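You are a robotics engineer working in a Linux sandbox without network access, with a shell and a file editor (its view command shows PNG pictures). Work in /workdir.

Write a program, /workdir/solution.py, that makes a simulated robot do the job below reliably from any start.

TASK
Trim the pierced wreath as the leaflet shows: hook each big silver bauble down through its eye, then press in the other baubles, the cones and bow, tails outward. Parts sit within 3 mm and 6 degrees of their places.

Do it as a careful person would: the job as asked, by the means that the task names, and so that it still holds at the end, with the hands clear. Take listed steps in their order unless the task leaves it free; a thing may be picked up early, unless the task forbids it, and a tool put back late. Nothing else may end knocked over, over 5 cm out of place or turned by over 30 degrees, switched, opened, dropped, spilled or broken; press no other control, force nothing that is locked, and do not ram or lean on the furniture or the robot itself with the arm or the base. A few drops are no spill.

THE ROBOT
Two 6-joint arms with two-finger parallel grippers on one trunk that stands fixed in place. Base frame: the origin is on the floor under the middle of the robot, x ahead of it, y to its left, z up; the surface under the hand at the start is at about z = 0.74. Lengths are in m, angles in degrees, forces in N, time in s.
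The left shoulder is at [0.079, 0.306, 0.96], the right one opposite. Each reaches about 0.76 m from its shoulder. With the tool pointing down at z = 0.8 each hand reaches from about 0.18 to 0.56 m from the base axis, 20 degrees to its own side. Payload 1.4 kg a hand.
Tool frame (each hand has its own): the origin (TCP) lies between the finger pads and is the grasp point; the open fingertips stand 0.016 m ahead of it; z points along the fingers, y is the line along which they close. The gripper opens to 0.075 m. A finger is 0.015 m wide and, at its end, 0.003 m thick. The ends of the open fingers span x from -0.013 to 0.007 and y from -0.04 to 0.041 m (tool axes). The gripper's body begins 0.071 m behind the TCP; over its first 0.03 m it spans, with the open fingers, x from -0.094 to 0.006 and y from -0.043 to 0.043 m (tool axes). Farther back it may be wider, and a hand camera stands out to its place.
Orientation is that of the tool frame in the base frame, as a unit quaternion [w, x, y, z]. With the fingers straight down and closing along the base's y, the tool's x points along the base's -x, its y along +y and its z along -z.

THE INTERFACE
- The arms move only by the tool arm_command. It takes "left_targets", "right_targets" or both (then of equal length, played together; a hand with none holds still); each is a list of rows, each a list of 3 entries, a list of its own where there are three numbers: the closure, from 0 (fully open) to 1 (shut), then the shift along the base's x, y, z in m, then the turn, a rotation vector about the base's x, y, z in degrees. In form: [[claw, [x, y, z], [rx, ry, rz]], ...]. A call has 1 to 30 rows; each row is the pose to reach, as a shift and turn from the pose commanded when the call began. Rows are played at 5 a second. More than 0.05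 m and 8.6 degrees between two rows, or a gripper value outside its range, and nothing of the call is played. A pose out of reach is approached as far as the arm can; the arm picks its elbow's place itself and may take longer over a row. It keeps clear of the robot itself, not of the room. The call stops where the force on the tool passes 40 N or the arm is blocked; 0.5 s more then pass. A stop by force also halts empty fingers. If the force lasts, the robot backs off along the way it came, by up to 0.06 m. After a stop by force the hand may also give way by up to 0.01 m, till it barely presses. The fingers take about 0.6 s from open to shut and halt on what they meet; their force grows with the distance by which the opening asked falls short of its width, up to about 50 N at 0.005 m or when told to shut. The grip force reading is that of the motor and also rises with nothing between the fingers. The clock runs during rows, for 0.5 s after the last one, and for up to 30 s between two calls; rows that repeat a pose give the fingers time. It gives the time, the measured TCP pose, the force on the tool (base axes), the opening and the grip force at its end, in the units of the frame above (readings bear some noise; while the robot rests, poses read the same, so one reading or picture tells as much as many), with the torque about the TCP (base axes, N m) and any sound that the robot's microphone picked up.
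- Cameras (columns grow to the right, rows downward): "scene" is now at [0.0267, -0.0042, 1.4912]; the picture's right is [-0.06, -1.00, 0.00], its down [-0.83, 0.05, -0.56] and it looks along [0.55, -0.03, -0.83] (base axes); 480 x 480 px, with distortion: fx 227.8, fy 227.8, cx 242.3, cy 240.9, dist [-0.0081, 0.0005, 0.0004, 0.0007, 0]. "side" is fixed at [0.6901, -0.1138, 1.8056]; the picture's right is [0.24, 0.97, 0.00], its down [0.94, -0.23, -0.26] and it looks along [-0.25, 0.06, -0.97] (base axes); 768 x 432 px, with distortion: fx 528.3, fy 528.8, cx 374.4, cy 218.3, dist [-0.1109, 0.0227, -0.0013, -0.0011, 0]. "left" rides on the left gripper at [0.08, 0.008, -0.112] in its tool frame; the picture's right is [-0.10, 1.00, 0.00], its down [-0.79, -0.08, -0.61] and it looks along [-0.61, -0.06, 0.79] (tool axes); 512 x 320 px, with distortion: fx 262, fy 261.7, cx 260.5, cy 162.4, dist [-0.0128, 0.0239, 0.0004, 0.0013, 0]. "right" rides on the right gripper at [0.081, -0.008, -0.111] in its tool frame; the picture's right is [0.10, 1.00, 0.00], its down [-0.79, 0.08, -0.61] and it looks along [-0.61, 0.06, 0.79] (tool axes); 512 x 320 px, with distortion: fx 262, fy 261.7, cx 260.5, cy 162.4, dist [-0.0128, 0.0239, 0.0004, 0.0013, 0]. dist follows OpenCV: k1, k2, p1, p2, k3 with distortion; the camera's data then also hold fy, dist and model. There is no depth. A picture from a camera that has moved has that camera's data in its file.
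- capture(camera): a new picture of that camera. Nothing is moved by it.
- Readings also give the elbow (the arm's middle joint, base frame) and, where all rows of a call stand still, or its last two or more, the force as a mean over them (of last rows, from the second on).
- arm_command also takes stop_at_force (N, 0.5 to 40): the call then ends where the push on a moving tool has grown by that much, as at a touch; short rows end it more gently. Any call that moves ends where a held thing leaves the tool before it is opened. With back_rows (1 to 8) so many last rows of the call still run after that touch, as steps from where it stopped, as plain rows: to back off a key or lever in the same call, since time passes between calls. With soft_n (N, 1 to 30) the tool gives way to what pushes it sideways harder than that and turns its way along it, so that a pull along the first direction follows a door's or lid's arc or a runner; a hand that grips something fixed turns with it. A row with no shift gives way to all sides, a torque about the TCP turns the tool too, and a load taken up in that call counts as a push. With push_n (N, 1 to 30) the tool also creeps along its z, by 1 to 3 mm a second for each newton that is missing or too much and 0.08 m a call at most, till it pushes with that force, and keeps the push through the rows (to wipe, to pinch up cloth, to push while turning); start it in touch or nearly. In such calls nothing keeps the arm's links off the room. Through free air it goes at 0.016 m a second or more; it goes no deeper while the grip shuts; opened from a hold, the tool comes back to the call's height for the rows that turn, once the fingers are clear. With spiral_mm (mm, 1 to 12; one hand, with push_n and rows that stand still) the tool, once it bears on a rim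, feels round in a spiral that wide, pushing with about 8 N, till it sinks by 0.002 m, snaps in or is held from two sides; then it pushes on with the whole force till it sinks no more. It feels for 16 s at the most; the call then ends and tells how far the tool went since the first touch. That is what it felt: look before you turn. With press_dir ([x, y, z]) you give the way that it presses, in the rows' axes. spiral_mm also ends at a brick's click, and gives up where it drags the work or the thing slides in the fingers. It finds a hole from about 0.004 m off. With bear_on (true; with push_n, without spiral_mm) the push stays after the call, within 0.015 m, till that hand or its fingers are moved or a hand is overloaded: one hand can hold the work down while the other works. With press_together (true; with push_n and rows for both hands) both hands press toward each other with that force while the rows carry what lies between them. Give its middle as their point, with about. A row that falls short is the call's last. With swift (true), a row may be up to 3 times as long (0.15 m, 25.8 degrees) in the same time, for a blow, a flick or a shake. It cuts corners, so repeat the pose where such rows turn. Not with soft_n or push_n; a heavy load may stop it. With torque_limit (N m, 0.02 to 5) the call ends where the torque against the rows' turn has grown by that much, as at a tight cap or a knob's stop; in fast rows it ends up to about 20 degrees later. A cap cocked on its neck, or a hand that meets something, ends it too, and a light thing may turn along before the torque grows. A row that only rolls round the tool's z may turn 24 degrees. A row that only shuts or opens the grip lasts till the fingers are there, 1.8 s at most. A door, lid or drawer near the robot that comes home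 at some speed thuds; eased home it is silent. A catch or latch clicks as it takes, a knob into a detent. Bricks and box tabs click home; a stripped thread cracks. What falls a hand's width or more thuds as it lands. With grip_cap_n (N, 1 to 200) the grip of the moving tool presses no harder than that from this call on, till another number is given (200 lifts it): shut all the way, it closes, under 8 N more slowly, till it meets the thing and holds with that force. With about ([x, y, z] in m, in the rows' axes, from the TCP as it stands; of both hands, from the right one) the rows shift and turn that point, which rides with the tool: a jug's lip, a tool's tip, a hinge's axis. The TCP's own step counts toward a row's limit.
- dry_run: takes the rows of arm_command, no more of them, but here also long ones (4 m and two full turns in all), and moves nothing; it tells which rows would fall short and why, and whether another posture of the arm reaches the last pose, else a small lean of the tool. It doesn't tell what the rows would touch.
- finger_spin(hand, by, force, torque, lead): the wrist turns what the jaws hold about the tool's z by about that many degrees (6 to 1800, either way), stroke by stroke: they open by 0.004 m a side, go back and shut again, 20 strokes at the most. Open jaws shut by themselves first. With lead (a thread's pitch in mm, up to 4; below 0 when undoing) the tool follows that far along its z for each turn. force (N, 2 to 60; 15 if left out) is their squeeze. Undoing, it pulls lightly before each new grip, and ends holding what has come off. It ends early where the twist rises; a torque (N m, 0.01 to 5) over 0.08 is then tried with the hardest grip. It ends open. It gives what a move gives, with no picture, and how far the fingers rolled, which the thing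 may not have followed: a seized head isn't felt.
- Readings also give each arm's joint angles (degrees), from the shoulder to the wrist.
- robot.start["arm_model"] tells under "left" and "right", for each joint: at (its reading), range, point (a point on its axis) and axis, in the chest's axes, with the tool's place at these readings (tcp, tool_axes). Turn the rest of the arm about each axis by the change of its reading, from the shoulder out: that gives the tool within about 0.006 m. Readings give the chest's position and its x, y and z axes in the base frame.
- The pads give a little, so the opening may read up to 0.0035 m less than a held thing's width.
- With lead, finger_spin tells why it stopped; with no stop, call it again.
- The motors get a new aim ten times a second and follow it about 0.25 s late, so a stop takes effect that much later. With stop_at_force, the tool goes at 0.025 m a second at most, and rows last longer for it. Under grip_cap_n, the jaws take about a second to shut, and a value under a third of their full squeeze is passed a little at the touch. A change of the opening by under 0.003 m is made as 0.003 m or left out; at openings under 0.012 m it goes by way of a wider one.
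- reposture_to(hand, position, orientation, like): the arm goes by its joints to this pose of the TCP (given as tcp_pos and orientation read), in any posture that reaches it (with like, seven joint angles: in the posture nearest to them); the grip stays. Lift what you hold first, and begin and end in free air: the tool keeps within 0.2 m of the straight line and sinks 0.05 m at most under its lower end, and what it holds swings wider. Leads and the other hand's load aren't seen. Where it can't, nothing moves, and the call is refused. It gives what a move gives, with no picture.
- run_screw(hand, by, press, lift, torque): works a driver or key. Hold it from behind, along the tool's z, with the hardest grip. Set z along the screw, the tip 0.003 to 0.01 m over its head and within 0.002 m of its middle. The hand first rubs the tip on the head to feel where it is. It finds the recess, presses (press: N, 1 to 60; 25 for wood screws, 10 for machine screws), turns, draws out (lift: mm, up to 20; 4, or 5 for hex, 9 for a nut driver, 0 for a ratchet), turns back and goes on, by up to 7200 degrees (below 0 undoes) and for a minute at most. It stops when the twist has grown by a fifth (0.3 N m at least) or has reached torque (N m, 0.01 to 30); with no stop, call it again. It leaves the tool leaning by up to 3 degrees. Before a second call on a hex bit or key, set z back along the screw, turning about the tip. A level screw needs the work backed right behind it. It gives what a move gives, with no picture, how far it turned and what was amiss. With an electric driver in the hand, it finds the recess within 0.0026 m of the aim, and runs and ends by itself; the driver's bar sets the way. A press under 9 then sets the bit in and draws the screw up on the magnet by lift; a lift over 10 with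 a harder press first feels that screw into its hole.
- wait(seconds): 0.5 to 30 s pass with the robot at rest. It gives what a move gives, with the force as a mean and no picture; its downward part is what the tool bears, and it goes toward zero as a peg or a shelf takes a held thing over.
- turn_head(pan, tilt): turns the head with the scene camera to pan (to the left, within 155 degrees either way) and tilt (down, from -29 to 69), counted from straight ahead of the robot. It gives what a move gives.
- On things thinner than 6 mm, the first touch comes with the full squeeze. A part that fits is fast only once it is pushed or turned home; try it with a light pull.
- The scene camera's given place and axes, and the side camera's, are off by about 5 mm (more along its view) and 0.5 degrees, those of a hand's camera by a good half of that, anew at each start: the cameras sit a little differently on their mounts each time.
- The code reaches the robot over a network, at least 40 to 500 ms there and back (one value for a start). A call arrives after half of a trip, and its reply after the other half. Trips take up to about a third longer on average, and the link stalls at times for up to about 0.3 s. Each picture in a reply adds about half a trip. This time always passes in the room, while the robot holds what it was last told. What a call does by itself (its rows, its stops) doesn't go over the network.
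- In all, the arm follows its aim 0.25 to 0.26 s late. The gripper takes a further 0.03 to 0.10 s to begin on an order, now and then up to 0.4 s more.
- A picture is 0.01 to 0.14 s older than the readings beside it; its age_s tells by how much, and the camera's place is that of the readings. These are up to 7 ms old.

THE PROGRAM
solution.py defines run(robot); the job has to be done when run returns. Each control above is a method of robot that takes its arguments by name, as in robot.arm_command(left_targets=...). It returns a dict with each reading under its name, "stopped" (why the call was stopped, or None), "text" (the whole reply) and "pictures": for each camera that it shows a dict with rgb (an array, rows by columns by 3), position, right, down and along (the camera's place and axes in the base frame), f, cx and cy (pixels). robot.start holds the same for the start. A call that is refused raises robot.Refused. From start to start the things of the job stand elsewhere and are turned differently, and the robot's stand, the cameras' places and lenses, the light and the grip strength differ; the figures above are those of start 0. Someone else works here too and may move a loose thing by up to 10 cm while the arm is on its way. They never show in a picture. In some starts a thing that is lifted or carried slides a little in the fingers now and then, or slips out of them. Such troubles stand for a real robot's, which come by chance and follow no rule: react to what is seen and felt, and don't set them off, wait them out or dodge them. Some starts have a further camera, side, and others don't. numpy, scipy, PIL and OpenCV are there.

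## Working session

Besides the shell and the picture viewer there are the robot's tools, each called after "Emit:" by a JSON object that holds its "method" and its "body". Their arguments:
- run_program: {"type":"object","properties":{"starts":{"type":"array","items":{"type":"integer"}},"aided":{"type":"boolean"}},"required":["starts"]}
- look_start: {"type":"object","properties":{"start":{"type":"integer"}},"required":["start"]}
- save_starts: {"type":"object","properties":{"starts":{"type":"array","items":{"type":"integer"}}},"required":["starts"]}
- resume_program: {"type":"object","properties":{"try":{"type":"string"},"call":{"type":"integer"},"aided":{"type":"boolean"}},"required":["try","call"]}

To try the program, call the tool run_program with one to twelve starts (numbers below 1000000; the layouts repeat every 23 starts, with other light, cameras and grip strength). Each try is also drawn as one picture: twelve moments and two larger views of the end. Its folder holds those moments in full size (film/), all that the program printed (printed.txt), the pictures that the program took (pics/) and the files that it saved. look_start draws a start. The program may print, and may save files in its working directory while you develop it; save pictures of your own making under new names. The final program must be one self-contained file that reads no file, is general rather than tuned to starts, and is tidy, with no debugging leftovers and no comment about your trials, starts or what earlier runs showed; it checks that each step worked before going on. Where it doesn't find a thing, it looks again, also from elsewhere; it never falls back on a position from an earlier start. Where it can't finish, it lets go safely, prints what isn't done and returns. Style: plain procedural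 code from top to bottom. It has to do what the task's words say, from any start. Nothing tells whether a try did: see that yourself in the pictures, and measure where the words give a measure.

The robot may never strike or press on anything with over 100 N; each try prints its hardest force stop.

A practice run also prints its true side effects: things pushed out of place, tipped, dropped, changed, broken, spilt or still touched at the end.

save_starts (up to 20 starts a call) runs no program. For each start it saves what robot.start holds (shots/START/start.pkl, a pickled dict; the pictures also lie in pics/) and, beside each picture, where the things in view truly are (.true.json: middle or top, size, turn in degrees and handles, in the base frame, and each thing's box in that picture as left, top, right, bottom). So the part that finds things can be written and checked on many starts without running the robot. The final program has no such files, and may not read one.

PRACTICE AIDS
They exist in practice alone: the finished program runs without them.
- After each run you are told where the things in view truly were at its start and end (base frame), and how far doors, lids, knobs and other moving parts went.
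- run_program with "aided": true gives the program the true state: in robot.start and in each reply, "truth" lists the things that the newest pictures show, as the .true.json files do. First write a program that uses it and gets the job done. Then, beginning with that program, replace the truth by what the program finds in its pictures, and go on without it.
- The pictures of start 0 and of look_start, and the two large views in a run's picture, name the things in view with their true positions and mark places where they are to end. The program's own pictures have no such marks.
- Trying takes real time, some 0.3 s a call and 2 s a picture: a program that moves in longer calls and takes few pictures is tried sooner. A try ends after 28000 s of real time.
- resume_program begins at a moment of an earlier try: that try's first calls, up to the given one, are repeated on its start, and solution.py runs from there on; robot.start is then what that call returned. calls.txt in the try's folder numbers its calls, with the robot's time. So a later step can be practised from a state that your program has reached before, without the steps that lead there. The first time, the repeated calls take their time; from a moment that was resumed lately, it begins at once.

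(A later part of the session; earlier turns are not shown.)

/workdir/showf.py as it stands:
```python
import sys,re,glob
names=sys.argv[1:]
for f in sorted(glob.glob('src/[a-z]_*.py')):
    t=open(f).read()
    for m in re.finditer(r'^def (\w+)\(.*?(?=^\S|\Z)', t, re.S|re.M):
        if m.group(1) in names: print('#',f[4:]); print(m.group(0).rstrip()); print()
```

Emit:
{"method": "run_program", "body": {"starts": [99,100,101,102,103,104]}}

```text
start 99: the program ran to its end; ended at 3412 s after 1421 calls; force stops 0; side effects: none; picture: runs/058_start99/film.png
truly, at the start (base frame, m): pierced wreath middle [0.467, -0.063, 0.756], turned -90.0 degrees; big eyed bauble middle [0.348, 0.285, 0.786], turned -151.0 degrees; big eyed bauble middle [0.423, 0.283, 0.786], turned -151.0 degrees; big eyed bauble middle [0.498, 0.281, 0.786], turned -151.0 degrees; beaded wreath hook middle [0.278, 0.158, 0.744], turned -163.0 degrees; capless red bauble middle [0.275, -0.333, 0.758], turned -96.0 degrees; capless gold bauble middle [0.33, -0.389, 0.782], turned -90.0 degrees; beaded wreath hook middle [0.266, -0.022, 0.744], turned -179.0 degrees; capless red bauble middle [0.368, -0.215, 0.764], turned 77.0 degrees; capless gold bauble middle [0.476, -0.476, 0.758], turned -5.0 degrees; beaded wreath hook middle [0.59, 0.168, 0.744], turned 81.0 degrees; capless red bauble middle [0.592, -0.461, 0.758], turned -45.0 degrees; capless gold bauble middle [0.272, -0.458, 0.758], turned 166.0 degrees; stemmed pine cone middle [0.375, -0.486, 0.753], turned 125.0 degrees; stemmed pine cone middle [0.657, -0.372, 0.753], turned 60.0 degrees; velvet bow middle [0.56, -0.353, 0.77], turned -90.0 degrees
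truly, at the end (base frame, m): pierced wreath middle [0.469, -0.062, 0.756], turned -91.0 degrees; big eyed bauble middle [0.426, 0.041, 0.789], turned 111.0 degrees; big eyed bauble middle [0.42, -0.162, 0.788], turned 69.0 degrees; big eyed bauble middle [0.579, -0.07, 0.789], turned -179.0 degrees; beaded wreath hook middle [0.586, -0.036, 0.77], turned -86.0 degrees; capless red bauble middle [0.374, -0.122, 0.784], turned 104.0 degrees; capless gold bauble middle [0.49, -0.171, 0.784], turned 156.0 degrees; beaded wreath hook middle [0.455, -0.167, 0.77], turned -92.0 degrees; capless red bauble middle [0.559, -0.128, 0.784], turned 14.0 degrees; capless gold bauble middle [0.495, 0.047, 0.784], turned -78.0 degrees; beaded wreath hook middle [0.461, 0.054, 0.769], turned -93.0 degrees; capless red bauble middle [0.377, 0.003, 0.784], turned 178.0 degrees; capless gold bauble middle [0.563, -0.002, 0.784], turned -127.0 degrees; stemmed pine cone middle [0.534, 0.029, 0.78], turned 125.0 degrees; stemmed pine cone middle [0.528, -0.156, 0.78], turned 77.0 degrees; velvet bow middle [0.341, -0.059, 0.772], turned -91.0 degrees
t 3412 unfilled [] steps [4, 4, 4, 4, 5, 12, 2, 2, 1, 1, 4, 1, 3, 4, 2]

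start 100: the program ran to its end; ended at 4180 s after 1614 calls; force stops 1, the hardest at 40 N; side effects: none; picture: runs/058_start100/film.png
truly, at the start (base frame, m): pierced wreath middle [0.517, 0.037, 0.756], turned -90.0 degrees; big eyed bauble middle [0.396, 0.36, 0.786], turned -149.0 degrees; big eyed bauble middle [0.471, 0.36, 0.786], turned -149.0 degrees; big eyed bauble middle [0.546, 0.36, 0.786], turned -149.0 degrees; beaded wreath hook middle [0.674, 0.254, 0.744], turned -96.0 degrees; capless red bauble middle [0.38, -0.216, 0.782], turned -90.0 degrees; capless gold bauble middle [0.379, -0.348, 0.76], turned 40.0 degrees; beaded wreath hook middle [0.357, 0.241, 0.744], turned 67.0 degrees; capless red bauble middle [0.689, -0.247, 0.758], turned 93.0 degrees; capless gold bauble middle [0.442, -0.288, 0.782], turned -90.0 degrees; beaded wreath hook middle [0.332, 0.327, 0.744], turned -23.0 degrees; capless red bauble middle [0.529, -0.358, 0.758], turned -163.0 degrees; capless gold bauble middle [0.452, -0.379, 0.758], turned -91.0 degrees; stemmed pine cone middle [0.605, -0.165, 0.753], turned -104.0 degrees; stemmed pine cone middle [0.644, -0.395, 0.753], turned 145.0 degrees; velvet bow middle [0.61, -0.252, 0.77], turned -90.0 degrees
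truly, at the end (base frame, m): pierced wreath middle [0.498, 0.034, 0.756], turned -92.0 degrees; big eyed bauble middle [0.457, 0.137, 0.788], turned 108.0 degrees; big eyed bauble middle [0.449, -0.065, 0.788], turned 69.0 degrees; big eyed bauble middle [0.609, 0.024, 0.788], turned 178.0 degrees; beaded wreath hook middle [0.492, 0.151, 0.77], turned -92.0 degrees; capless red bauble middle [0.403, -0.024, 0.784], turned 77.0 degrees; capless gold bauble middle [0.527, 0.143, 0.784], turned -116.0 degrees; beaded wreath hook middle [0.483, -0.07, 0.77], turned -92.0 degrees; capless red bauble middle [0.587, -0.034, 0.784], turned 142.0 degrees; capless gold bauble middle [0.518, -0.076, 0.784], turned 109.0 degrees; beaded wreath hook middle [0.616, 0.058, 0.77], turned -93.0 degrees; capless red bauble middle [0.408, 0.101, 0.784], turned -154.0 degrees; capless gold bauble middle [0.594, 0.092, 0.784], turned 179.0 degrees; stemmed pine cone middle [0.556, -0.062, 0.78], turned 126.0 degrees; stemmed pine cone middle [0.565, 0.124, 0.78], turned 134.0 degrees; velvet bow middle [0.371, 0.04, 0.772], turned -93.0 degrees
t 4180 unfilled [] steps [4, 4, 5, 6, 7, 7, 2, 1, 1, 1, 1, 1, 9, 4, 3]

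start 101: the program ran to its end; ended at 3665 s after 1719 calls; force stops 0; side effects: none; picture: runs/058_start101/film.png
truly, at the start (base frame, m): pierced wreath middle [0.417, 0.087, 0.756], turned -90.0 degrees; big eyed bauble middle [0.28, 0.414, 0.786], turned -141.0 degrees; big eyed bauble middle [0.354, 0.424, 0.786], turned -141.0 degrees; big eyed bauble middle [0.429, 0.434, 0.786], turned -141.0 degrees; capless red bauble middle [0.228, -0.13, 0.758], turned 89.0 degrees; capless gold bauble middle [0.274, -0.344, 0.758], turned -150.0 degrees; beaded wreath hook middle [0.433, 0.311, 0.744], turned 92.0 degrees; capless red bauble middle [0.342, -0.166, 0.782], turned -90.0 degrees; capless gold bauble middle [0.371, -0.305, 0.758], turned 82.0 degrees; beaded wreath hook middle [0.632, 0.469, 0.744], turned 173.0 degrees; capless red bauble middle [0.527, -0.313, 0.758], turned 41.0 degrees; capless gold bauble middle [0.598, -0.238, 0.758], turned -87.0 degrees; stemmed pine cone middle [0.469, -0.117, 0.753], turned -101.0 degrees; stemmed pine cone middle [0.305, -0.115, 0.753], turned -96.0 degrees; velvet bow middle [0.51, -0.203, 0.77], turned -90.0 degrees; trimming board middle [0.4, -0.203, 0.754], turned -90.0 degrees
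truly, at the end (base frame, m): pierced wreath middle [0.419, 0.084, 0.756], turned -91.0 degrees; big eyed bauble middle [0.371, -0.016, 0.788], turned 71.0 degrees; big eyed bauble middle [0.375, 0.186, 0.788], turned 109.0 degrees; big eyed bauble middle [0.529, 0.076, 0.788], turned -180.0 degrees; capless red bauble middle [0.325, 0.023, 0.784], turned -169.0 degrees; capless gold bauble middle [0.513, 0.144, 0.784], turned -127.0 degrees; capless red bauble middle [0.509, 0.018, 0.784], turned -86.0 degrees; capless gold bauble middle [0.445, 0.193, 0.784], turned -125.0 degrees; beaded wreath hook middle [0.534, 0.112, 0.77], turned -74.0 degrees; capless red bauble middle [0.327, 0.149, 0.784], turned -145.0 degrees; capless gold bauble middle [0.441, -0.025, 0.784], turned -63.0 degrees; stemmed pine cone middle [0.479, -0.01, 0.78], turned 22.0 degrees; stemmed pine cone middle [0.484, 0.175, 0.78], turned -99.0 degrees; velvet bow middle [0.291, 0.087, 0.772], turned -91.0 degrees; short fir bough middle [0.355, -0.554, 0.757], turned 0.0 degrees; medium fir bough middle [0.37, -0.485, 0.757], turned 0.0 degrees
t 3665 unfilled [5] steps [5, 4, 5, 4, 5, 17, 1, 2, 1, 1, 1, 1, 6, 3, 4]

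start 102: the program ran to its end; ended at 3113 s after 1388 calls; force stops 0; side effects: none; picture: runs/058_start102/film.png
truly, at the start (base frame, m): pierced wreath middle [0.417, -0.063, 0.756], turned -90.0 degrees; big eyed bauble middle [0.296, 0.26, 0.786], turned -149.0 degrees; big eyed bauble middle [0.371, 0.26, 0.786], turned -149.0 degrees; big eyed bauble middle [0.446, 0.26, 0.786], turned -149.0 degrees; beaded wreath hook middle [0.546, 0.141, 0.744], turned -157.0 degrees; capless red bauble middle [0.33, -0.448, 0.758], turned 75.0 degrees; capless gold bauble middle [0.275, -0.185, 0.758], turned -66.0 degrees; beaded wreath hook middle [0.248, 0.147, 0.744], turned 88.0 degrees; capless red bauble middle [0.342, -0.316, 0.782], turned -90.0 degrees; capless gold bauble middle [0.342, -0.388, 0.782], turned -90.0 degrees; beaded wreath hook middle [0.416, 0.325, 0.744], turned -105.0 degrees; capless red bauble middle [0.404, -0.316, 0.782], turned -90.0 degrees; capless gold bauble middle [0.61, -0.351, 0.758], turned 12.0 degrees; stemmed pine cone middle [0.521, -0.471, 0.753], turned -102.0 degrees; stemmed pine cone middle [0.432, -0.488, 0.753], turned 72.0 degrees; velvet bow middle [0.51, -0.352, 0.77], turned -90.0 degrees
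truly, at the end (base frame, m): pierced wreath middle [0.413, -0.062, 0.756], turned -89.0 degrees; big eyed bauble middle [0.366, 0.038, 0.788], turned 110.0 degrees; big eyed bauble middle [0.369, -0.164, 0.788], turned -107.0 degrees; big eyed bauble middle [0.524, -0.066, 0.789], turned -177.0 degrees; beaded wreath hook middle [0.401, 0.054, 0.769], turned -89.0 degrees; capless red bauble middle [0.32, -0.001, 0.784], turned -120.0 degrees; capless gold bauble middle [0.439, -0.171, 0.784], turned 155.0 degrees; beaded wreath hook middle [0.404, -0.168, 0.769], turned -90.0 degrees; capless red bauble middle [0.322, -0.126, 0.784], turned -157.0 degrees; capless gold bauble middle [0.506, 0.001, 0.784], turned 22.0 degrees; beaded wreath hook middle [0.53, -0.032, 0.77], turned -88.0 degrees; capless red bauble middle [0.506, -0.125, 0.784], turned 157.0 degrees; capless gold bauble middle [0.436, 0.048, 0.784], turned -67.0 degrees; stemmed pine cone middle [0.477, -0.155, 0.78], turned 125.0 degrees; stemmed pine cone middle [0.475, 0.031, 0.78], turned 101.0 degrees; velvet bow middle [0.286, -0.064, 0.772], turned -89.0 degrees
t 3112 unfilled [] steps [8, 4, 5, 5, 4, 5, 1, 1, 1, 1, 1, 1, 3, 2, 3]

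start 103: the program ran to its end; ended at 4533 s after 1786 calls; force stops 0; side effects: none; picture: runs/058_start103/film.png
truly, at the start (base frame, m): pierced wreath middle [0.514, 0.002, 0.756], turned -88.0 degrees; big eyed bauble middle [0.384, 0.325, 0.786], turned -147.0 degrees; big eyed bauble middle [0.459, 0.328, 0.786], turned -147.0 degrees; big eyed bauble middle [0.534, 0.33, 0.786], turned -147.0 degrees; beaded wreath hook middle [0.353, 0.197, 0.744], turned -92.0 degrees; capless red bauble middle [0.376, -0.253, 0.782], turned -89.0 degrees; capless gold bauble middle [0.366, -0.415, 0.758], turned 109.0 degrees; beaded wreath hook middle [0.425, 0.187, 0.744], turned -168.0 degrees; capless red bauble middle [0.756, -0.25, 0.758], turned -175.0 degrees; capless gold bauble middle [0.462, -0.423, 0.758], turned -12.0 degrees; beaded wreath hook middle [0.742, 0.335, 0.744], turned -61.0 degrees; capless red bauble middle [0.661, -0.379, 0.758], turned -2.0 degrees; capless gold bauble middle [0.501, -0.324, 0.782], turned -89.0 degrees; stemmed pine cone middle [0.541, -0.432, 0.753], turned 102.0 degrees; stemmed pine cone middle [0.741, -0.303, 0.753], turned -45.0 degrees; velvet bow middle [0.606, -0.287, 0.77], turned -89.0 degrees
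truly, at the end (base frame, m): pierced wreath middle [0.516, 0.002, 0.756], turned -89.0 degrees; big eyed bauble middle [0.469, 0.102, 0.788], turned 109.0 degrees; big eyed bauble middle [0.471, -0.1, 0.788], turned 72.0 degrees; big eyed bauble middle [0.626, -0.003, 0.788], turned -170.0 degrees; beaded wreath hook middle [0.503, 0.118, 0.77], turned -90.0 degrees; capless red bauble middle [0.608, -0.061, 0.784], turned -83.0 degrees; capless gold bauble middle [0.608, 0.065, 0.784], turned -127.0 degrees; beaded wreath hook middle [0.506, -0.104, 0.769], turned -90.0 degrees; capless red bauble middle [0.787, -0.222, 0.766], turned 60.0 degrees; capless gold bauble middle [0.538, 0.112, 0.784], turned -106.0 degrees; beaded wreath hook middle [0.633, 0.031, 0.77], turned -95.0 degrees; capless red bauble middle [0.424, -0.062, 0.784], turned 143.0 degrees; capless gold bauble middle [0.541, -0.107, 0.784], turned -67.0 degrees; stemmed pine cone middle [0.578, 0.095, 0.78], turned -165.0 degrees; stemmed pine cone middle [0.579, -0.091, 0.78], turned -119.0 degrees; velvet bow middle [0.388, 0.0, 0.772], turned -89.0 degrees
t 4533 unfilled [8] steps [4, 4, 5, 4, 5, 15, 7, 1, 42, 1, 2, 1, 4, 3, 2]

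start 104: the program ran to its end; ended at 2701 s after 1173 calls; force stops 0; side effects: none; picture: runs/058_start104/film.png
truly, at the start (base frame, m): pierced wreath middle [0.417, 0.037, 0.756], turned -90.0 degrees; big eyed bauble middle [0.296, 0.36, 0.786], turned -149.0 degrees; big eyed bauble middle [0.371, 0.36, 0.786], turned -149.0 degrees; big eyed bauble middle [0.446, 0.36, 0.786], turned -149.0 degrees; beaded wreath hook middle [0.419, 0.23, 0.744], turned -65.0 degrees; capless red bauble middle [0.253, -0.208, 0.782], turned -86.0 degrees; capless gold bauble middle [0.232, -0.409, 0.758], turned 75.0 degrees; beaded wreath hook middle [0.236, 0.257, 0.744], turned 0.0 degrees; capless red bauble middle [0.375, -0.352, 0.758], turned 87.0 degrees; capless gold bauble middle [0.319, -0.276, 0.782], turned -86.0 degrees; beaded wreath hook middle [0.557, 0.301, 0.744], turned 46.0 degrees; capless red bauble middle [0.377, -0.2, 0.782], turned -86.0 degrees; capless gold bauble middle [0.7, -0.288, 0.758], turned 33.0 degrees; stemmed pine cone middle [0.563, -0.345, 0.753], turned 3.0 degrees; stemmed pine cone middle [0.686, -0.233, 0.753], turned 53.0 degrees; velvet bow middle [0.484, -0.229, 0.77], turned -86.0 degrees
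truly, at the end (base frame, m): pierced wreath middle [0.417, 0.037, 0.756], turned -90.0 degrees; big eyed bauble middle [0.372, 0.138, 0.788], turned 108.0 degrees; big eyed bauble middle [0.372, -0.064, 0.788], turned 71.0 degrees; big eyed bauble middle [0.528, 0.031, 0.788], turned -178.0 degrees; beaded wreath hook middle [0.406, -0.068, 0.769], turned -90.0 degrees; capless red bauble middle [0.324, -0.025, 0.784], turned -20.0 degrees; capless gold bauble middle [0.51, 0.099, 0.784], turned 36.0 degrees; beaded wreath hook middle [0.406, 0.153, 0.77], turned -91.0 degrees; capless red bauble middle [0.324, 0.1, 0.784], turned -134.0 degrees; capless gold bauble middle [0.442, -0.072, 0.784], turned -110.0 degrees; beaded wreath hook middle [0.534, 0.065, 0.77], turned -91.0 degrees; capless red bauble middle [0.509, -0.027, 0.784], turned -140.0 degrees; capless gold bauble middle [0.441, 0.147, 0.784], turned -105.0 degrees; stemmed pine cone middle [0.48, 0.13, 0.78], turned -83.0 degrees; stemmed pine cone middle [0.479, -0.056, 0.78], turned 159.0 degrees; velvet bow middle [0.29, 0.037, 0.772], turned -90.0 degrees
t 2701 unfilled [] steps [4, 4, 4, 4, 5, 6, 1, 1, 1, 1, 1, 2, 3, 2, 2]
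```

```bash
cd /workdir; cp final_058.py solution.py; python3 showf.py goals nearest_goal; for s in 101; do awk '/^STEP place 5/{p=1} /^STEP place/&&!/^STEP place 5/{p=0} p' runs/058_start$s/log.txt | cut -c1-170 | grep -v "^   *\(ready\|through\|above\|sunk\|bears\)" | head -230; done
```

```text
# h_plan.py
def goals(place):
    """The poses in which a part may be put in its place, first the one that the leaflet shows.
    A hook that is put in turned another way has to be swung round afterwards."""
    kind, angle = PLACES[place]
    if kind == "silver":
        return seat(kind, angle, heading(polar(1, PLACES[place + 3][1] * DEG) - polar(1, angle * DEG)))[None]
    return seat(kind, angle, angle * DEG)[None] if kind == "bow" else seat(kind, angle, HOOK_HEADING + np.arange(24) * 15 * DEG)

# h_plan.py
def nearest_goal(part, place):
    """The pose at home that is nearest to a part's."""
    if len(goals(place)) == 1:
        return goals(place)[0]
    R = world.wreath[:3, :3].T @ part.pose[:3, :3]
    return seat(part.kind, PLACES[place][1], np.arctan2(R[1, 0] - R[0, 1], R[0, 0] + R[1, 1]))

STEP place 5 n 577 t 1258
  examine hook [632.31 487.79 745.34] z [ 0.99  0.06 -0.09] [47. 34.  2.] [75. 34.  7.] proof 45 
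  off [110.07 385.28 -39.41  -6.04  94.7    0.  ] False False
  plan cost 0.00 edges 69264 legs []
  no plan at start 0 at goal 24418
  plan cost 0.00 edges 62198 legs []
  no plan at start 0 at goal 24788
  strokes left 1000 624 340 best 0.259
  stroke left gain 0.259 0.325 tilt 34 [-81.3 -38.6   0. ] to [-75.38 -37.79   0.36 -75.3  -37.74   0.29 -75.46 -37.84   0.48] grip cost 4.0 [2.37 2.35 2.36]
  before the grip [ 0.59  1.25  0.13  0.04 -0.01 -0.04] [ 6. 15.  0.] [16. 15.  5.]
   at grip [-0.04 -0.25 -1.11 -0.24  0.09 -0.29] t=1300 n=593 tool [644.54 484.44 755.78] F [-5.5 -1.7  0.7] gap 0.0 ['snap']
   raked [-3.92 -1.81 -2.76] t=1311 n=597 tool [566.99 447.4  757.35] F [ 6.2  2.7 -3. ] gap 0.0 ['snap']
STEP place 5 n 600 t 1316
  examine hook [556.38 447.41 746.26] z [-0.14  0.99 -0.07] [58. 21. 10.] [94. 23. 13.] proof 38 
  examine hook [558.22 447.97 745.04] z [-0.2   0.98 -0.01] [100.  39.  18.] [148.  40.  21.] proof 98 
  off [ 24.26 335.17 -40.52 -88.23 -17.77  -0.  ] False False
  plan cost 6.89 edges 112732 legs [('L', 19, 2, 1.3), ('put', 0, 2, 1.0), ('R', 19, 2, 1.0), ('L', 8, 'pass', 1.4), ('put', 0, 11, 2.2)]
  before the grip [ 0.62  0.04 -0.05  0.04  0.01  0.18] [35. 18.  8.] [35. 18.  9.]
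  slid [-1.95  0.55 -3.23]
the left hand does not get down
STEP place 5 n 637 t 1378
  examine hook [559.21 448.51 744.26] z [-0.18  0.98 -0.03] [87. 35. 10.] [106.  36.  18.] proof 69 
  off [ 25.23 335.85 -40.52 -88.51 -16.34  -0.  ] False False
  plan cost 7.26 edges 110010 legs [('L', 19, 1, 1.3), ('put', 0, 1, 1.0), ('R', 19, 0, 1.0), ('L', 8, 'pass', 1.4), ('put', 0, 15, 2.6)]
  before the grip [-0.42  0.19 -0.07  0.11  0.01  0.7 ] [35. 18.  5.] [36. 18.  9.]
  slid [-3.03 -0.19 -0.06]
   at grip [ 0.51  0.25 -0.37  0.06 -0.35 -0.42] t=1442 n=676 tool [560.81 435.99 756.92] F [ 1.4 -0.4  0.1] gap 28.1 ['snap']
   closed on 19.4 t=1444 n=677 tool [560.94 436.   756.97] F [-5.7 -1.   0.5] gap 18.5 ['snap']
  left at [-0.05  0.44  0.15  0.21  0.34  0.05]
STEP place 5 n 694 t 1474
  examine hook [256.21 -54.49 745.7 ] z [-0.63  0.78 -0.03] [95. 30. 13.] [106.  33.  16.] proof 62 
  off [-275.95 -171.15  -40.52  -70.18  -56.34   -0.  ] False False
  neighbour gone cone [ 0.3  -0.12  0.76] [28.  0.] [134.  40.]
  candidate cone [419.7  -86.99 768.98] 0.87 1 True
  candidate cone [428.6  -93.51 765.72] 0.85 1 True
  candidate cone [419.63 -86.96 769.07] 0.81 1 True
  candidate cone [302.32 -87.07 768.03] 0.61 1 True
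  candidate cone [314.84 -70.87 780.77] 0.53 1 True
  plan cost 4.96 edges 30911 legs [('R', 19, 0, 1.0), ('L', 8, 'pass', 1.4), ('put', 0, 3, 2.5)]
  before the grip [ 2.13  0.68  0.03 -0.05  0.1  -0.49] [32. 18.  7.] [36. 18.  9.]
   at grip [ 0.47  0.4   1.06  0.19 -0.23  0.1 ] t=1513 n=713 tool [266.76 -65.4  755.38] F [-1.4 -1.3 -0.4] gap 28.3 []
   closed on 19.4 t=1515 n=714 tool [266.69 -65.4  755.62] F [-0.7 -1.4  0.3] gap 18.5 []
  to pass [ 0.79  0.19 -2.1   0.02  1.56  0.01] [33.  3.  0.] [68. 15.  0.] proof -4 
   at grip [ 0.6  -0.11  1.21 -0.08 -0.28 -0.15] t=1537 n=726 tool [402.33 117.42 857.46] F [ 2.5  0.1 -3.1] gap 21.6 []
   closed on 7.9 t=1539 n=727 tool [403.03 117.09 858.48] F [2.1 0.  0.6] gap 7.0 []
STEP place 5 n 732 t 1547
  plan cost 2.53 edges 26096 legs [('put', 0, 3, 2.5)]
  register left [0.92 0.89] [72 40] [-0.31 -0.34  0.02 -0.01  0.01  0.03]
  register right [0.8  0.57] [ 98 102] [-0.27 -1.1  -0.1  -0.05  0.02 -0.08]
  in hand [ 0.17 -0.08 -0.02  0.93 -0.76 -0.22] [ 0. 30.  5.] [ 1. 34.  5.] proof 26 doubt [0.5  1.11] 
  register right [0.65 0.52] [85 71] [-1.03  0.37 -0.68 -0.02  0.07  0.06]
  in hand [ 0.52 -0.14  0.53  0.78 -0.76 -0.05] [ 1. 46. 10.] [ 9. 50. 11.] proof 55 doubt [0.43 0.98] 
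  eye [ 0.03 -0.14  0.  ] [145.  14.  43.] [170.  16.  53.] proof 11 lead 2 
  register right [0.95 0.94] [137  80] [ 0.01  0.19  0.84 -0.   -0.05  0.05]
  eye [ 0.32 -0.04  0.  ] [214.  25.  61.] [245.  25.  71.] proof 19 lead 15 
  register right [0.77 0.66] [64 25] [ 0.    0.07 -0.22  0.01  0.   -0.  ]
  eye [ 0.25 -0.04  0.  ] [256.  31.  81.] [292.  36.  92.] proof 22 lead 15 
  register right [0.96 0.74] [126  61] [-1.11  0.25  0.21  0.01  0.08  0.04]
  eye [ 0.71 -0.09  0.  ] [326.  37. 101.] [371.  42. 109.] proof 29 lead 21 
  register left [0.9  0.82] [66 40] [-0.13 -0.13  0.06  0.   -0.    0.01]
  eye [ 3.61 -0.73 -0.  ] [57.  0.  7.] [70.  0.  7.] proof 7 lead 6 
  register right [0.96 0.88] [138 107] [ 0.08 -0.16  0.58 -0.05 -0.04  0.06]
  eye [ 2.8  -0.71 -0.  ] [127.   6.  23.] [146.   8.  25.] proof 12 lead 11 
  register right [0.77 0.7 ] [107  87] [ 1.24 -1.    0.6  -0.09 -0.09 -0.04]
  eye [ 2.85 -0.65 -0.  ] [177.  11.  42.] [207.  17.  45.] proof 15 lead 14 
  register right [0.82 0.8 ] [104  94] [-0.3  -0.02 -0.   -0.05  0.02  0.05]
  eye [ 2.75 -0.52 -0.  ] [224.  20.  60.] [269.  26.  66.] proof 22 lead 22 
   press 8 t=1680 n=779 tool [531.31 118.02 807.25] F [ 2.4 -1.   7.3] gap 7.0 []
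   press 14 t=1683 n=780 tool [530.6  118.84 798.88] F [-10.    1.9   4. ] gap 7.0 ['snap']
  left at [ 8.44 -1.63  4.65  0.64  1.42 -0.47]
the left arm cannot go straight on
STEP place 5 n 785 t 1691
  register left [0.1  0.04] [144  57] [ 0.61  0.11 -0.97  0.03 -0.08  0.01]
the wreath is not where it was
  wreath again [0.89 0.85] [423.06  88.93] [415.55  87.9 ]
  wreath again [0.95 0.82] [423.82  88.35] [423.06  88.93]
STEP place 5 n 796 t 1715
  register right [0. 0.] [0. 0.] [ 0. -0. -0.  0. -0. -0.]
  register right [0.85 0.78] [88 36] [-1.05 -1.2   0.01 -0.06  0.06  0.08]
  register right [0.81 0.92] [54 27] [-0.8  -0.49 -0.09 -0.02  0.04 -0.05]
  swung [-3.42  2.59 -0.01 -0.14 -0.01 27.26] [82. 12. 19.] [117.  14.  19.] sd 1.5 
  off [-0.16 -0.13 -0.01 -0.13 -0.05  0.  ] True True
  swing by -27 of -27 left 0 cost 0.4 lean 9 [0.73 2.81]
  register left [0.94 0.86] [76 40] [ 0.94  0.61  0.31  0.05 -0.07 -0.02]
  before the grip [ 0.04  0.03 -0.   -0.03 -0.04  0.03] [21.  6.  0.] [32.  7.  0.]
   at grip [ 0.73 -0.63  0.85 -0.35 -1.06  0.17] t=1763 n=811 tool [530.82 136.43 792.49] F [-6.   1.4  1.8] gap 0.0 ['snap']
  register left [0.82 0.38] [60 40] [ 0.54 -1.06 -0.35 -0.06 -0.04 -0.02]
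  swung [-3.4   2.38 -0.09 -0.12 -0.07 28.21] [19.  6.  0.] [25.  7.  0.] sd 2.9 
   late 4.7 [ 0.37  0.27 -1.26  0.05  0.12 -0.04] t=1766 n=813 tool [539.27 132.67 794.78] F [-10.4   4.    1. ] gap 0.0 ['snap']
STEP place 5 n 817 t 1773
  register left [0.88 0.2 ] [47 11] [-0.56 -0.2   0.11 -0.02  0.01 -0.02]
  register left [0.85 0.62] [67 40] [ 0.36 -0.19  0.08  0.01 -0.02 -0.03]
  register left [0. 0.] [0. 0.] [ 0.  0.  0. -0.  0. -0.]
  swung [-4.02  2.73 -0.09  0.19 -0.52 31.79] [98. 10.  2.] [156.  17.  18.] sd 1.0 
  off [-0.11 -0.27 -0.09  0.32 -0.44  0.  ] True True
  swing by -32 of -32 left 0 cost 0.5 lean 9 [1.08 2.78]
  register left [0.93 0.55] [77 40] [ 0.41 -1.04 -0.31 -0.06 -0.03 -0.03]
  before the grip [ 0.05 -0.61 -0.04  0.27  0.11 -0.15] [21.  7.  0.] [33.  7.  0.]
   at grip [-0.07  0.03 -0.43 -0.55 -0.59 -0.11] t=1811 n=833 tool [529.34 133.67 793.03] F [ 5.  -1.3 -2.6] gap 0.0 ['snap']
  register left [0.82 0.51] [61 40] [ 0.12 -1.47 -0.48 -0.09 -0.02 -0.01]
  swung [-3.37  2.59 -0.18  0.1  -0.05 27.47] [15.  6.  0.] [24.  7.  0.] sd 3.4 
   late 4.0 [-0.79 -0.93 -0.07 -0.09 -0.16  0.04] t=1817 n=837 tool [538.82 132.18 792.94] F [-10.6   4.2   2.1] gap 0.0 ['snap']
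  register left [0.74 0.31] [62 32] [-0.07 -1.17 -0.65 -0.09 -0.    0.01]
  swung [-0.01  0.3   0.02  0.26  0.08  1.55] [3. 3. 0.] [19.  7.  0.] sd 4.2 
   late 4.0 [-0.85 -0.29 -1.18 -0.12  1.61 -0.39] t=1826 n=844 tool [542.85 128.27 793.89] F [ 1.1  0.9 -0.3] gap 0.0 ['snap']
  register left [0.68 0.32] [63 30] [-0.3  -1.59 -0.79 -0.11  0.02  0.  ]
  swung [ 0.34 -0.32  0.02  0.07  0.02 -2.67] [2. 5. 0.] [20.  7.  0.] sd 4.3 
   late 4.0 [-0.25 -0.37 -1.6   0.21  0.32  0.08] t=1833 n=849 tool [544.46 127.06 794.62] F [ 1.2 -0.5 -0.2] gap 0.0 ['snap']
  register left [0.72 0.34] [62 31] [-0.4  -1.63 -0.77 -0.11  0.03  0.  ]
  swung [-0.51  0.58  0.01 -0.   -0.    5.31] [0. 5. 0.] [17.  7.  0.] sd 8.4 
   late 4.0 [-0.42 -0.29  0.59  0.01  0.91 -0.43] t=1846 n=858 tool [545.24 126.27 792.44] F [ 1.8  0.5 -0.2] gap 0.0 ['snap']
STEP place 5 n 862 t 1852
  register left [0.86 0.24] [48 24] [-0.51 -0.61 -0.44 -0.05  0.02  0.03]
  register left [0. 0.] [0. 0.] [-0.  0.  0.  0.  0. -0.]
  register left [0.85 0.14] [32 18] [ 0.09 -0.59 -0.1  -0.03 -0.01 -0.01]
  swung [-2.53  2.22  0.05  0.11  0.05 22.19] [49. 11.  3.] [149.  16.  18.] sd 1.6 
  register left [0.74 0.31] [61 40] [ 0.22 -0.75 -0.85 -0.08 -0.03  0.  ]
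  swung [-2.5   2.19  0.04  0.18  0.12 22.16] [60. 15.  3.] [191.  21.  18.] sd 1.3 
  register left [0.68 0.3 ] [111  53] [-1.86 -1.51  0.76 -0.1   0.12 -0.  ]
  swung [-2.22  2.1   0.07  0.25  0.27 20.23] [44. 10.  1.] [185.  15.  23.] sd 1.6 
  off [0. 0. 0. 0. 0. 0.] True True
STEP place 5 n 1594 t 3330
  register right [0.82 0.65] [75 13] [ 0.63 -0.52 -0.16 -0.04 -0.04  0.01]
  register right [0.64 0.62] [27 25] [ 0.08 -0.03  0.13 -0.   -0.01 -0.  ]
  register right [0. 0.] [0. 0.] [ 0.  0.  0.  0.  0. -0.]
  swung [-3.83  3.07  0.26  0.26 -0.23 32.27] [98. 12.  6.] [126.  19.   7.] sd 1.2 
  off [ 0.06 -0.08  0.26  0.31 -0.15 -0.  ] True True
STEP place 5 n 1602 t 3347
  register right [0. 0.] [0. 0.] [ 0.  0. -0.  0. -0. -0.]
  register right [0. 0.] [0. 0.] [ 0.  0. -0. -0. -0. -0.]
  register right [0.75 0.62] [52 51] [ 0.53  0.14 -0.04 -0.   -0.02  0.04]
  swung [-4.17  3.11  0.03 -0.21 -0.18 34.55] [83. 15. 10.] [123.  20.  11.] sd 1.1 
  off [ 0.05 -0.16  0.03 -0.15 -0.23  0.  ] True True
there is no room to swing the hook
STEP place 5 n 1609 t 3372
  register right [0. 0.] [0. 0.] [ 0.  0. -0.  0. -0.  0.]
  register right [0.77 0.73] [43 22] [-0.12  0.07 -0.35  0.01  0.02  0.02]
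  register right [0. 0.] [0. 0.] [ 0.  0. -0.  0.  0.  0.]
  swung [-4.    3.23 -0.02 -0.21 -0.02 33.74] [88. 20. 18.] [118.  21.  19.] sd 1.3 
  off [ 0.11  0.   -0.02 -0.19 -0.08 -0.  ] True True
there is no room to swing the hook
STEP place 5 n 1616 t 3400
  register right [0.8  0.49] [97 36] [-0.59  0.67 -0.2   0.04  0.03 -0.01]
  register right [0. 0.] [0. 0.] [ 0.  0. -0.  0.  0.  0.]
  register right [0.8  0.51] [41 47] [ 0.26 -0.04 -0.1  -0.   -0.01  0.01]
  swung [-3.82  2.95 -0.01 -0.04 -0.17 31.2 ] [55.  9.  9.] [107.  18.   9.] sd 1.6 
  off [-0.08 -0.13 -0.01  0.01 -0.17  0.  ] True True
there is no room to swing the hook
STEP place 5 n 1623 t 3433
  register right [0.73 0.  ] [42  0] [-0.53  0.04 -0.07 -0.    0.03  0.01]
  register right [0. 0.] [0. 0.] [ 0.  0. -0. -0.  0. -0.]
  register right [0.86 0.33] [66 65] [ 0.15 -0.52 -0.58 -0.02 -0.05  0.04]
  swung [-4.03  3.2  -0.01 -0.06  0.27 33.37] [68.  8. 10.] [119.  12.  12.] sd 1.3 
  off [ 0.02 -0.01 -0.01 -0.13  0.24 -0.  ] True True
there is no room to swing the hook
STEP place 5 n 1632 t 3469
  register right [0.87 0.45] [89 18] [-0.25  0.25  0.15  0.01  0.02  0.  ]
  register right [0. 0.] [0. 0.] [ 0.  0. -0.  0. -0.  0.]
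  register right [0.8  0.61] [33 32] [-0.35  0.33 -0.32  0.03  0.03  0.01]
  swung [-4.05  3.56 -0.02 -0.21 -0.13 33.34] [71. 17.  3.] [115.  21.   4.] sd 1.2 
  off [-0.    0.35 -0.02 -0.16 -0.19 -0.  ] True True
  swing by -33 of -33 right 0 cost 4.5 lean 43 [0.17 0.8 ]
  register right [0. 0.] [0. 0.] [ 0.  0. -0.  0. -0. -0.]
  before the grip [-0.1  -0.38  0.   -0.17 -0.07  0.08] [26.  4.  5.] [38.  7.  5.]
   at grip [ 0.07 -0.09 -1.09  0.71 -1.03  0.48] t=3513 n=1644 tool [507.7  117.27 794.66] F [-4.4 -4.2  2. ] gap 0.0 ['snap']
  register right [0.5  0.07] [45 20] [ 0.02 -0.34 -0.09 -0.03 -0.   -0.  ]
  swung [-1.53  1.66 -0.03 -0.09 -0.01 14.67] [0. 5. 2.] [18.  5.  2.] sd 2.2 
   late 0.0 [ 0.86  0.91 -0.65 -0.62  0.5  -0.13] t=3523 n=1651 tool [520.57 118.21 794.06] F [-1.8 -2.7 -0.3] gap 0.0 ['snap']
  register right [0.62 0.07] [47 19] [-0.02 -0.2  -0.17 -0.03  0.01  0.  ]
  swung [-1.28  1.53 -0.03  0.06 -0.01 12.84] [0. 3. 2.] [20.  5.  2.] sd 2.2 
   late 0.0 [-0.39 -0.88 -0.28 -0.73  0.96 -0.39] t=3525 n=1653 tool [524.67 119.09 793.67] F [-10.   -9.1   0.7] gap 0.0 ['snap']
  register right [0.54 0.04] [46 19] [ 0.04 -0.22  0.   -0.03 -0.    0.  ]
  swung [-0.69  0.84 -0.01  0.2   0.03  7.  ] [0. 3. 3.] [19.  5.  3.] sd 1.8 
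   late 0.0 [-0.38 -0.73 -0.47 -0.79  0.97 -0.2 ] t=3528 n=1656 tool [525.78 118.49 793.88] F [-1.2 -1.3 -0.6] gap 0.0 ['snap']
  register right [0.44 0.08] [46 18] [ 0.07 -0.28  0.04 -0.02 -0.   -0.  ]
  swung [-0.43  0.57 -0.01  0.21  0.04  4.48] [0. 5. 4.] [19.  5.  4.] sd 1.5 
   late 0.0 [-0.02 -0.59 -0.46 -0.77  0.81 -0.44] t=3529 n=1658 tool [525.88 118.12 793.89] F [-4.4 -4.3 -0.8] gap 0.0 ['snap']
STEP place 5 n 1662 t 3536
  register right [0. 0.] [0. 0.] [ 0.  0. -0.  0.  0. -0.]
  register right [0.78 0.  ] [42  0] [-0.23  0.14 -0.05  0.01  0.02 -0.  ]
  register right [0. 0.] [0. 0.] [ 0.  0. -0. -0. -0.  0.]
  swung [-0.2   0.53  0.01 -0.24 -0.14  4.17] [68. 11.  2.] [115.  21.   2.] sd 1.3 
  off [ 0.2   0.01  0.01 -0.24 -0.15 -0.  ] True True
  swing by -4 of -4 left 0.034 cost 1.0 lean 11 [0.17 1.73]
  register left [0.08 0.73] [37 22] [ 1.11  0.81  0.32  0.06 -0.07 -0.03]
  before the grip [ 0.38  0.39  0.02  0.19  0.16 -0.2 ] [16.  4.  0.] [32.  7.  0.]
   at grip [-0.11 -0.69  0.56 -0.15 -0.62  0.05] t=3586 n=1679 tool [551.52 117.26 795.44] F [-0.4 -0.7 -1. ] gap 34.8 ['snap']
  register left [0. 0.] [0. 0.] [0. 0. 0. 0. 0. 0.]
  swung [-0.09  0.16  0.01 -0.01  0.04  1.21] [14.  0.  0.] [28.  7.  0.] sd 2.8 
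   late 0.0 [-0.39 -0.62  0.05  0.18  0.24 -0.06] t=3590 n=1683 tool [554.58 113.71 795.91] F [-3.8  2.4 -0.6] gap 34.8 ['snap']
STEP place 5 n 1687 t 3597
  register left [0. 0.] [0. 0.] [ 0.  0.  0.  0.  0. -0.]
  register left [0. 0.] [0. 0.] [ 0.  0.  0.  0.  0. -0.]
  register left [0.69 0.45] [37 45] [ 0.6   0.18 -0.44  0.03 -0.03  0.02]
  swung [-2.91  2.67  0.19  0.06  0.7  24.52] [69.  3.  5.] [138.  13.  12.] sd 1.4 
  off [-0.11  0.07  0.19 -0.09  0.69  0.  ] True True
  swing by -7 of -25 left 0.034 cost 4.9 lean 9 [-0.04  1.77]
  register left [0.61 0.42] [38 27] [ 0.56 -0.15 -0.06 -0.01 -0.04 -0.01]
  before the grip [ 0.28 -0.1   0.   -0.23 -0.24  0.2 ] [22.  7.  0.] [33.  7.  0.]
   at grip [ 0.16  0.55 -0.39  0.03 -0.2   0.24] t=3645 n=1705 tool [539.92 110.7  795.41] F [-10.    3.8   0.9] gap 34.8 ['snap']
  register left [0. 0.] [0. 0.] [ 0.  0.  0.  0. -0. -0.]
  swung [-2.43  2.39  0.02  0.02  0.05 22.2 ] [10.  3.  0.] [25.  7.  0.] sd 3.0 
   late 0.0 [0.9  0.29 1.01 0.3  0.81 0.09] t=3649 n=1708 tool [544.87 110.21 793.99] F [-2.7  0.9 -1.9] gap 34.8 ['snap']
  register left [0. 0.] [0. 0.] [ 0.  0.  0.  0. -0. -0.]
  swung [-2.09  2.18  0.04 -0.07 -0.01 19.71] [11.  7.  0.] [27.  7.  0.] sd 2.6 
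   late -0.3 [ 0.68  0.09 -0.08  0.33  0.9   0.08] t=3650 n=1710 tool [545.51 110.31 795.08] F [-0.7  0.1 -2.8] gap 34.8 ['snap']
  register left [0. 0.] [0. 0.] [ 0.  0.  0. -0.  0. -0.]
  swung [-2.    2.13  0.06 -0.09 -0.03 19.01] [13.  7.  0.] [26.  7.  0.] sd 2.3 
   late 0.0 [ 0.2   0.39  0.11  0.41  0.92 -0.46] t=3652 n=1712 tool [545.9  110.13 794.92] F [-5.2  0.9  0.1] gap 34.8 ['snap']
Not done: the hook part at 102 degrees on the wreath.
```

```bash
cd /workdir && for s in 103; do awk '/^STEP place [25] /{p=1} /^STEP place/&&!/^STEP place [25] /{p=0} p' runs/058_start$s/log.txt | cut -c1-150 | grep -v "^   *\(ready\|through\|above\|sunk\|bears\|register\|plan cost\|candidate\|at grip\|closed\|before the\)" | sed 's/  */ /g' | tail -130; done
```

```text
STEP place 2 n 241 t 643
 examine silver [541.79 323.23 789.94] z [0.03 0. 1. ] [129. 26. 39.] [151. 30. 42.] proof 75 
 off [-83.63 333.38 -1.47 0.23 1.48 28.06] False False
 in hand [-0.39 0.12 0.38 -0.27 -1.12 0.42] [52. 21. 25.] [62. 23. 36.] proof 10 doubt [0.28 0.84] 
 left at [-1.03 0.26 -0.54 -0.09 -0.62 -0.04]
STEP place 2 n 276 t 714
 examine silver [625.46 -9.98 791.72] z [ 0.02 -0.04 1. ] [133. 26. 37.] [144. 32. 43.] proof 42 
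 off [0.03 0.17 0.31 2.22 1.07 0.58] True False
STEP place 5 n 500 t 1236
 examine hook [730.76 326.53 744.35] z [-0.88 -0.48 -0. ] [91. 35. 17.] [109. 36. 18.] proof 70 
 off [112. 291.25 -40.52 43.35 -78.87 0. ] False False
 no plan at start 0 at goal 8009
 no plan at start 0 at goal 8034
 strokes left 1000 603 135 best 0.235
 stroke left gain 0.235 0.235 tilt 55 [-49.26 34.26 0. ] to [-42.24 16.3 97.12 -41.88 13.65 98.22 -42.56 18.2 84.44] grip cost 4.0 [4. 4.
 raked [-0.02 -0.47 0.73] t=1290 n=518 tool [689.18 340.15 752.72] F [ 8.6 -1.6 -4.3] gap 0.0 ['snap']
STEP place 5 n 521 t 1295
 examine hook [721.32 351.94 742.29] z [-0.96 -0.27 -0.01] [72. 31. 17.] [75. 32. 17.] proof 50 
 off [100.69 315.89 -40.52 24.69 -86.55 0. ] False False
 no plan at start 0 at goal 8333
 no plan at start 0 at goal 8289
 strokes left 1000 646 147 best 0.257
 stroke left gain 0.257 0.257 tilt 41 [-56.43 -41.43 0. ] to [-43.03 -28.7 -0.97 -44.05 -27.04 -0.89 -45.43 -21.99 -51.07] grip cost 4.0 [4. 4.
 raked [-2.93 0.6 -2.75] t=1346 n=540 tool [679.49 322.96 756.65] F [ 9.6 2.1 -3. ] gap 0.0 ['snap']
STEP place 5 n 543 t 1352
 examine hook [678.55 318.12 744.62] z [-0.8 -0.6 -0.01] [85. 33. 12.] [100. 33. 16.] proof 52 
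 off [ 60.9 283.56 -40.52 54.38 -71.72 0. ] False False
 no plan at start 0 at goal 7958
 no plan at start 0 at goal 8043
 strokes left 1000 606 239 best 0.225
 stroke left gain 0.225 0.316 tilt 33 [-69.74 -56.88 0. ] to [-61.86 -41.18 -14.94 -62.92 -39.82 -16.19 -61.12 -41.91 -16.22] grip cost 4.0 [1.73 
 raked [-1. 0.62 0.82] t=1404 n=564 tool [618.44 281.66 755.1 ] F [ 9. 0.4 -2.1] gap 0.0 ['snap']
STEP place 5 n 567 t 1410
 examine hook [652.71 292.71 744.45] z [ 0.69 -0.49 -0.53] [33. 21. 7.] [88. 27. 9.] proof 31 
 examine hook [652.89 292.57 743.56] z [ 1. 0.05 -0. ] [95. 50. 19.] [135. 51. 26.] proof 79 
 off [ 29.33 274.17 -40.52 -4.64 89.88 -0. ] False False
 left at [ 0.41 -1.12 -1.44 0.51 0.11 -0.35]
STEP place 5 n 609 t 1496
 examine hook [ 401.94 -198.56 740.4 ] z [ 0.62 -0.79 -0.02] [51. 35. 14.] [87. 35. 14.] proof 83 
 off [-214.07 -220.39 -44.12 70.8 55.57 -0. ] False False
 to pass [ 2.38 -0.01 -2.94 0.6 13.48 -0.45] [61. 7. 5.] [71. 8. 8.] proof 6 
STEP place 5 n 653 t 1596
 in hand [ 1.93 0.07 -2.03 1. 2.75 1.97] [ 0. 29. 11.] [ 4. 32. 16.] proof 19 doubt [0.52 0.77] 
 eye [-0.14 0.22 0. ] [91. 12. 35.] [104. 18. 36.] proof 16 lead 15 
 eye [-0.06 0.26 0. ] [111. 21. 48.] [134. 27. 55.] proof 20 lead 18 
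 eye [-1.42 -0.08 -0. ] [30. 4. 18.] [34. 8. 18.] proof 8 lead 8 
 eye [-0.6 -0.95 -0. ] [71. 14. 35.] [82. 23. 38.] proof 19 lead 21 
 press 8 t=1672 n=680 tool [614.71 38.2 793.04] F [-2.1 0.6 5.4] gap 6.8 ['snap']
 left at [ 2.22 -0.96 -2.33 0.13 0.54 0.25]
STEP place 5 n 686 t 1684
 swung [-12.91 1.51 -0.18 0.07 -0.32 91.96] [97. 7. 17.] [135. 15. 27.] sd 1.1 
 off [-0.05 0.03 -0.18 0.25 -0.16 0. ] True True
 swing by -92 of -92 left 0.034 cost 1.2 lean 38 [0.22 0.27]
 swung [-10.93 2.65 -0.03 0.34 -0.02 77.62] [35. 7. 0.] [36. 7. 0.] sd 3.9 
 late -1.9 [ 1.15 -0.5 1.54 0.71 0.94 0.31] t=1735 n=702 tool [617.09 37.09 799.81] F [-0.1 -0.5 0.1] gap 33.8 ['snap']
 swung [-8.03 3.49 0.05 0.13 0.03 58.53] [18. 4. 0.] [34. 7. 2.] sd 4.4 
 late -2.0 [-0.05 -0.26 0.13 -0.08 0.13 -0.13] t=1746 n=709 tool [619.85 37.38 801.49] F [-0.7 -0.4 0.1] gap 33.8 ['snap']
 swung [-5.99 3.81 0.01 0.27 -0.05 45.31] [17. 3. 0.] [35. 7. 0.] sd 4.1 
 late -1.3 [-0.09 -0.46 0.27 0.12 -0.02 -0.04] t=1752 n=713 tool [627.86 45.57 801.67] F [-5.4 2.7 2.7] gap 33.8 ['snap']
 swung [-4.98 2.86 -0.23 -0.1 -0.11 39.55] [32. 6. 1.] [35. 7. 1.] sd 1.9 
 late 0.7 [-0.08 -0.34 -0.23 0.56 1.4 -0.08] t=1754 n=715 tool [631.01 44.73 802.09] F [-4.4 2.3 2.5] gap 33.8 ['snap']
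 swung [-2.61 2.33 0.06 0.13 0.11 22.88] [12. 3. 0.] [33. 6. 0.] sd 3.6 
 late 0.7 [-0.76 -0.3 -1.58 0.1 0.02 -0.17] t=1757 n=717 tool [635.21 42.19 803.37] F [-10.8 5.4 1.9] gap 33.7 ['snap']
 swung [-0.9 1.02 -0. 0.08 0.1 8.85] [7. 2. 0.] [33. 6. 0.] sd 3.0 
 late 0.7 [-0.4 -0.84 1.08 0.32 1.4 0.2 ] t=1762 n=721 tool [637.73 40.8 800.85] F [-0.2 -0.2 -0.1] gap 33.8 ['snap']
 swung [ 0.88 -0.61 -0.07 0.28 0.16 -6.62] [17. 4. 0.] [35. 6. 0.] sd 2.1 
 late -2.0 [-0.08 -0.62 -0.75 -0.03 -0.12 -0.14] t=1766 n=724 tool [638.83 39.38 802.85] F [-1.5 1.3 0. ] gap 33.8 ['snap']
STEP place 5 n 728 t 1774
 swung [ 1.51 -1.39 -0.09 1.02 -0.21 -10.45] [77. 6. 14.] [122. 17. 18.] sd 1.4 
 off [ 0.64 -0. -0.09 0.99 -0.31 0. ] True True
 swing by 10 of 10 left 0.034 cost 3.8 lean 58 [0.47 0.52]
 swung [ 0.28 -0.34 -0.08 0.11 0.05 -2.5 ] [12. 6. 1.] [23. 6. 1.] sd 1.7 
 late -1.7 [-0.98 0.86 -2.16 -1.14 -1.44 0.27] t=1851 n=763 tool [652.95 16.92 804.74] F [-3.8 0.3 0.4] gap 33.5 ['snap']
 swung [ 0.35 -0.54 -0.04 0.02 -0.02 -3.97] [11. 1. 1.] [23. 6. 1.] sd 2.2 
 late -1.7 [-1.39 0.53 -2.62 -0.05 -1.05 0.27] t=1870 n=775 tool [653.96 16.29 804.82] F [-2. 0. 0.5] gap 33.5 ['snap']
STEP place 5 n 779 t 1878
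 swung [-1.27 1.29 -0.27 -0.47 0.27 11.76] [88. 11. 11.] [133. 13. 18.] sd 1.1 
 off [-0.01 -0.06 -0.27 -0.5 0.22 -0. ] True True
 swing by -12 of -12 left 0 cost 1.1 lean 43 [0.08 0.3 ]
 swung [-0.8 0.96 0.02 0.03 -0.04 7.91] [15. 3. 0.] [22. 6. 1.] sd 4.4 
 late 0.1 [ 0.84 -0.19 0.22 0.03 -0. 0.2 ] t=1924 n=796 tool [621.56 45.59 792.95] F [-0.6 -0.4 -0.7] gap 0.0 ['snap']
 swung [ 0.09 -0.12 -0.07 -0.09 0.09 -1.03] [11. 4. 2.] [23. 6. 2.] sd 1.9 
 late -0.6 [-0.88 -0.31 -0.33 0.2 0.47 -0.28] t=1928 n=799 tool [623.62 45.48 793.47] F [-1.6 0.8 -0.6] gap 0.0 ['snap']
STEP place 5 n 803 t 1936
 swung [ 1.16 0.13 -0.02 -0.56 -0.22 -0.78] [59. 7. 9.] [123. 16. 18.] sd 1.6 
 off [ 1.08 0.23 -0.02 -0.56 -0.22 0. ] True True
STEP place 2 n 839 t 2034
 examine silver [625.82 -11.55 790.88] z [-0.03 -0.01 1. ] [117. 22. 27.] [128. 28. 41.] proof 16 
 off [ 0.4 -1.41 -0.53 0.57 -1.55 2.55] True True
STEP place 2 n 1683 t 4258
the wreath is not where it was
 wreath again [0.75 0.78] [515.34 0.1 ] [517.29 0.81]
STEP place 2 n 1692 t 4284
 examine silver [626.06 -13.34 791.63] z [-0.03 0. 1. ] [104. 18. 26.] [115. 33. 39.] proof 10 
 off [-0.37 0.82 0.23 -0.23 -1.48 2.46] True True
STEP place 5 n 1713 t 4340
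the wreath is not where it was
 wreath again [0.79 0.78] [517.81 1.42] [515.34 0.1 ]
STEP place 5 n 1719 t 4355
 swung [-0.67 0.43 0.13 -0.2 0.1 6.16] [69. 11. 7.] [126. 14. 12.] sd 1.3 
 off [-0.05 -0.31 0.13 -0.21 0.09 0. ] True True
STEP place 5 n 1727 t 4378
 swung [-0.8 1.21 -0.2 -1.22 -0.49 7.6 ] [53. 14. 2.] [130. 16. 9.] sd 1.4 
 swung [-0.7 1.13 -0.2 -1.08 -0.44 6.67] [62. 20. 2.] [164. 22. 10.] sd 1.3 
 off [-0.03 0.33 -0.2 -1.05 -0.5 0. ] True True
 swing by -7 of -7 right 0 cost 2.7 lean 47 [0.76 0.65]
 swung [ 0.2 -0.21 0.01 -0.1 -0.04 -2.04] [0. 4. 3.] [19. 5. 4.] sd 1.5 
 late 0.0 [ 0.24 -0.28 -0.97 0.53 -0.71 -0. ] t=4448 n=1756 tool [625.4 36.73 794.21] F [3.8 2.6 0.2] gap 0.0 ['snap']
 swung [ 0.51 -0.65 0.01 -0.11 -0.04 -5.32] [0. 4. 4.] [17. 5. 4.] sd 1.4 
 late 0.0 [-0.23 0.06 0.73 0.52 -0.61 0.2 ] t=4458 n=1762 tool [626.21 36.29 792.52] F [-3.9 -2.3 2.9] gap 0.0 ['snap']
STEP place 5 n 1766 t 4466
 swung [ 0.69 -0.07 -0.05 0.01 0.02 -3.92] [39. 9. 0.] [113. 20. 0.] sd 1.8 
 swung [ 0.8 -0.62 -0.03 0.14 0.04 -6.79] [53. 14. 2.] [153. 26. 2.] sd 1.3 
 swung [ 1.28 -1.59 -0. -0.28 -0.28 -12.9 ] [60. 14. 1.] [152. 19. 1.] sd 1.3 
 off [ 0.26 0.16 -0. -0.3 -0.24 -0. ] True True
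there is no room to swing the hook
STEP place 5 n 1777 t 4505
 swung [ 0.47 0.04 -0.05 0.02 -0.07 -2.63] [53. 13. 1.] [110. 20. 1.] sd 1.5 
 off [ 0.23 0.38 -0.05 0.02 -0.07 0. ] True True
Not done: the red part at -124 degrees on the wreath.
```

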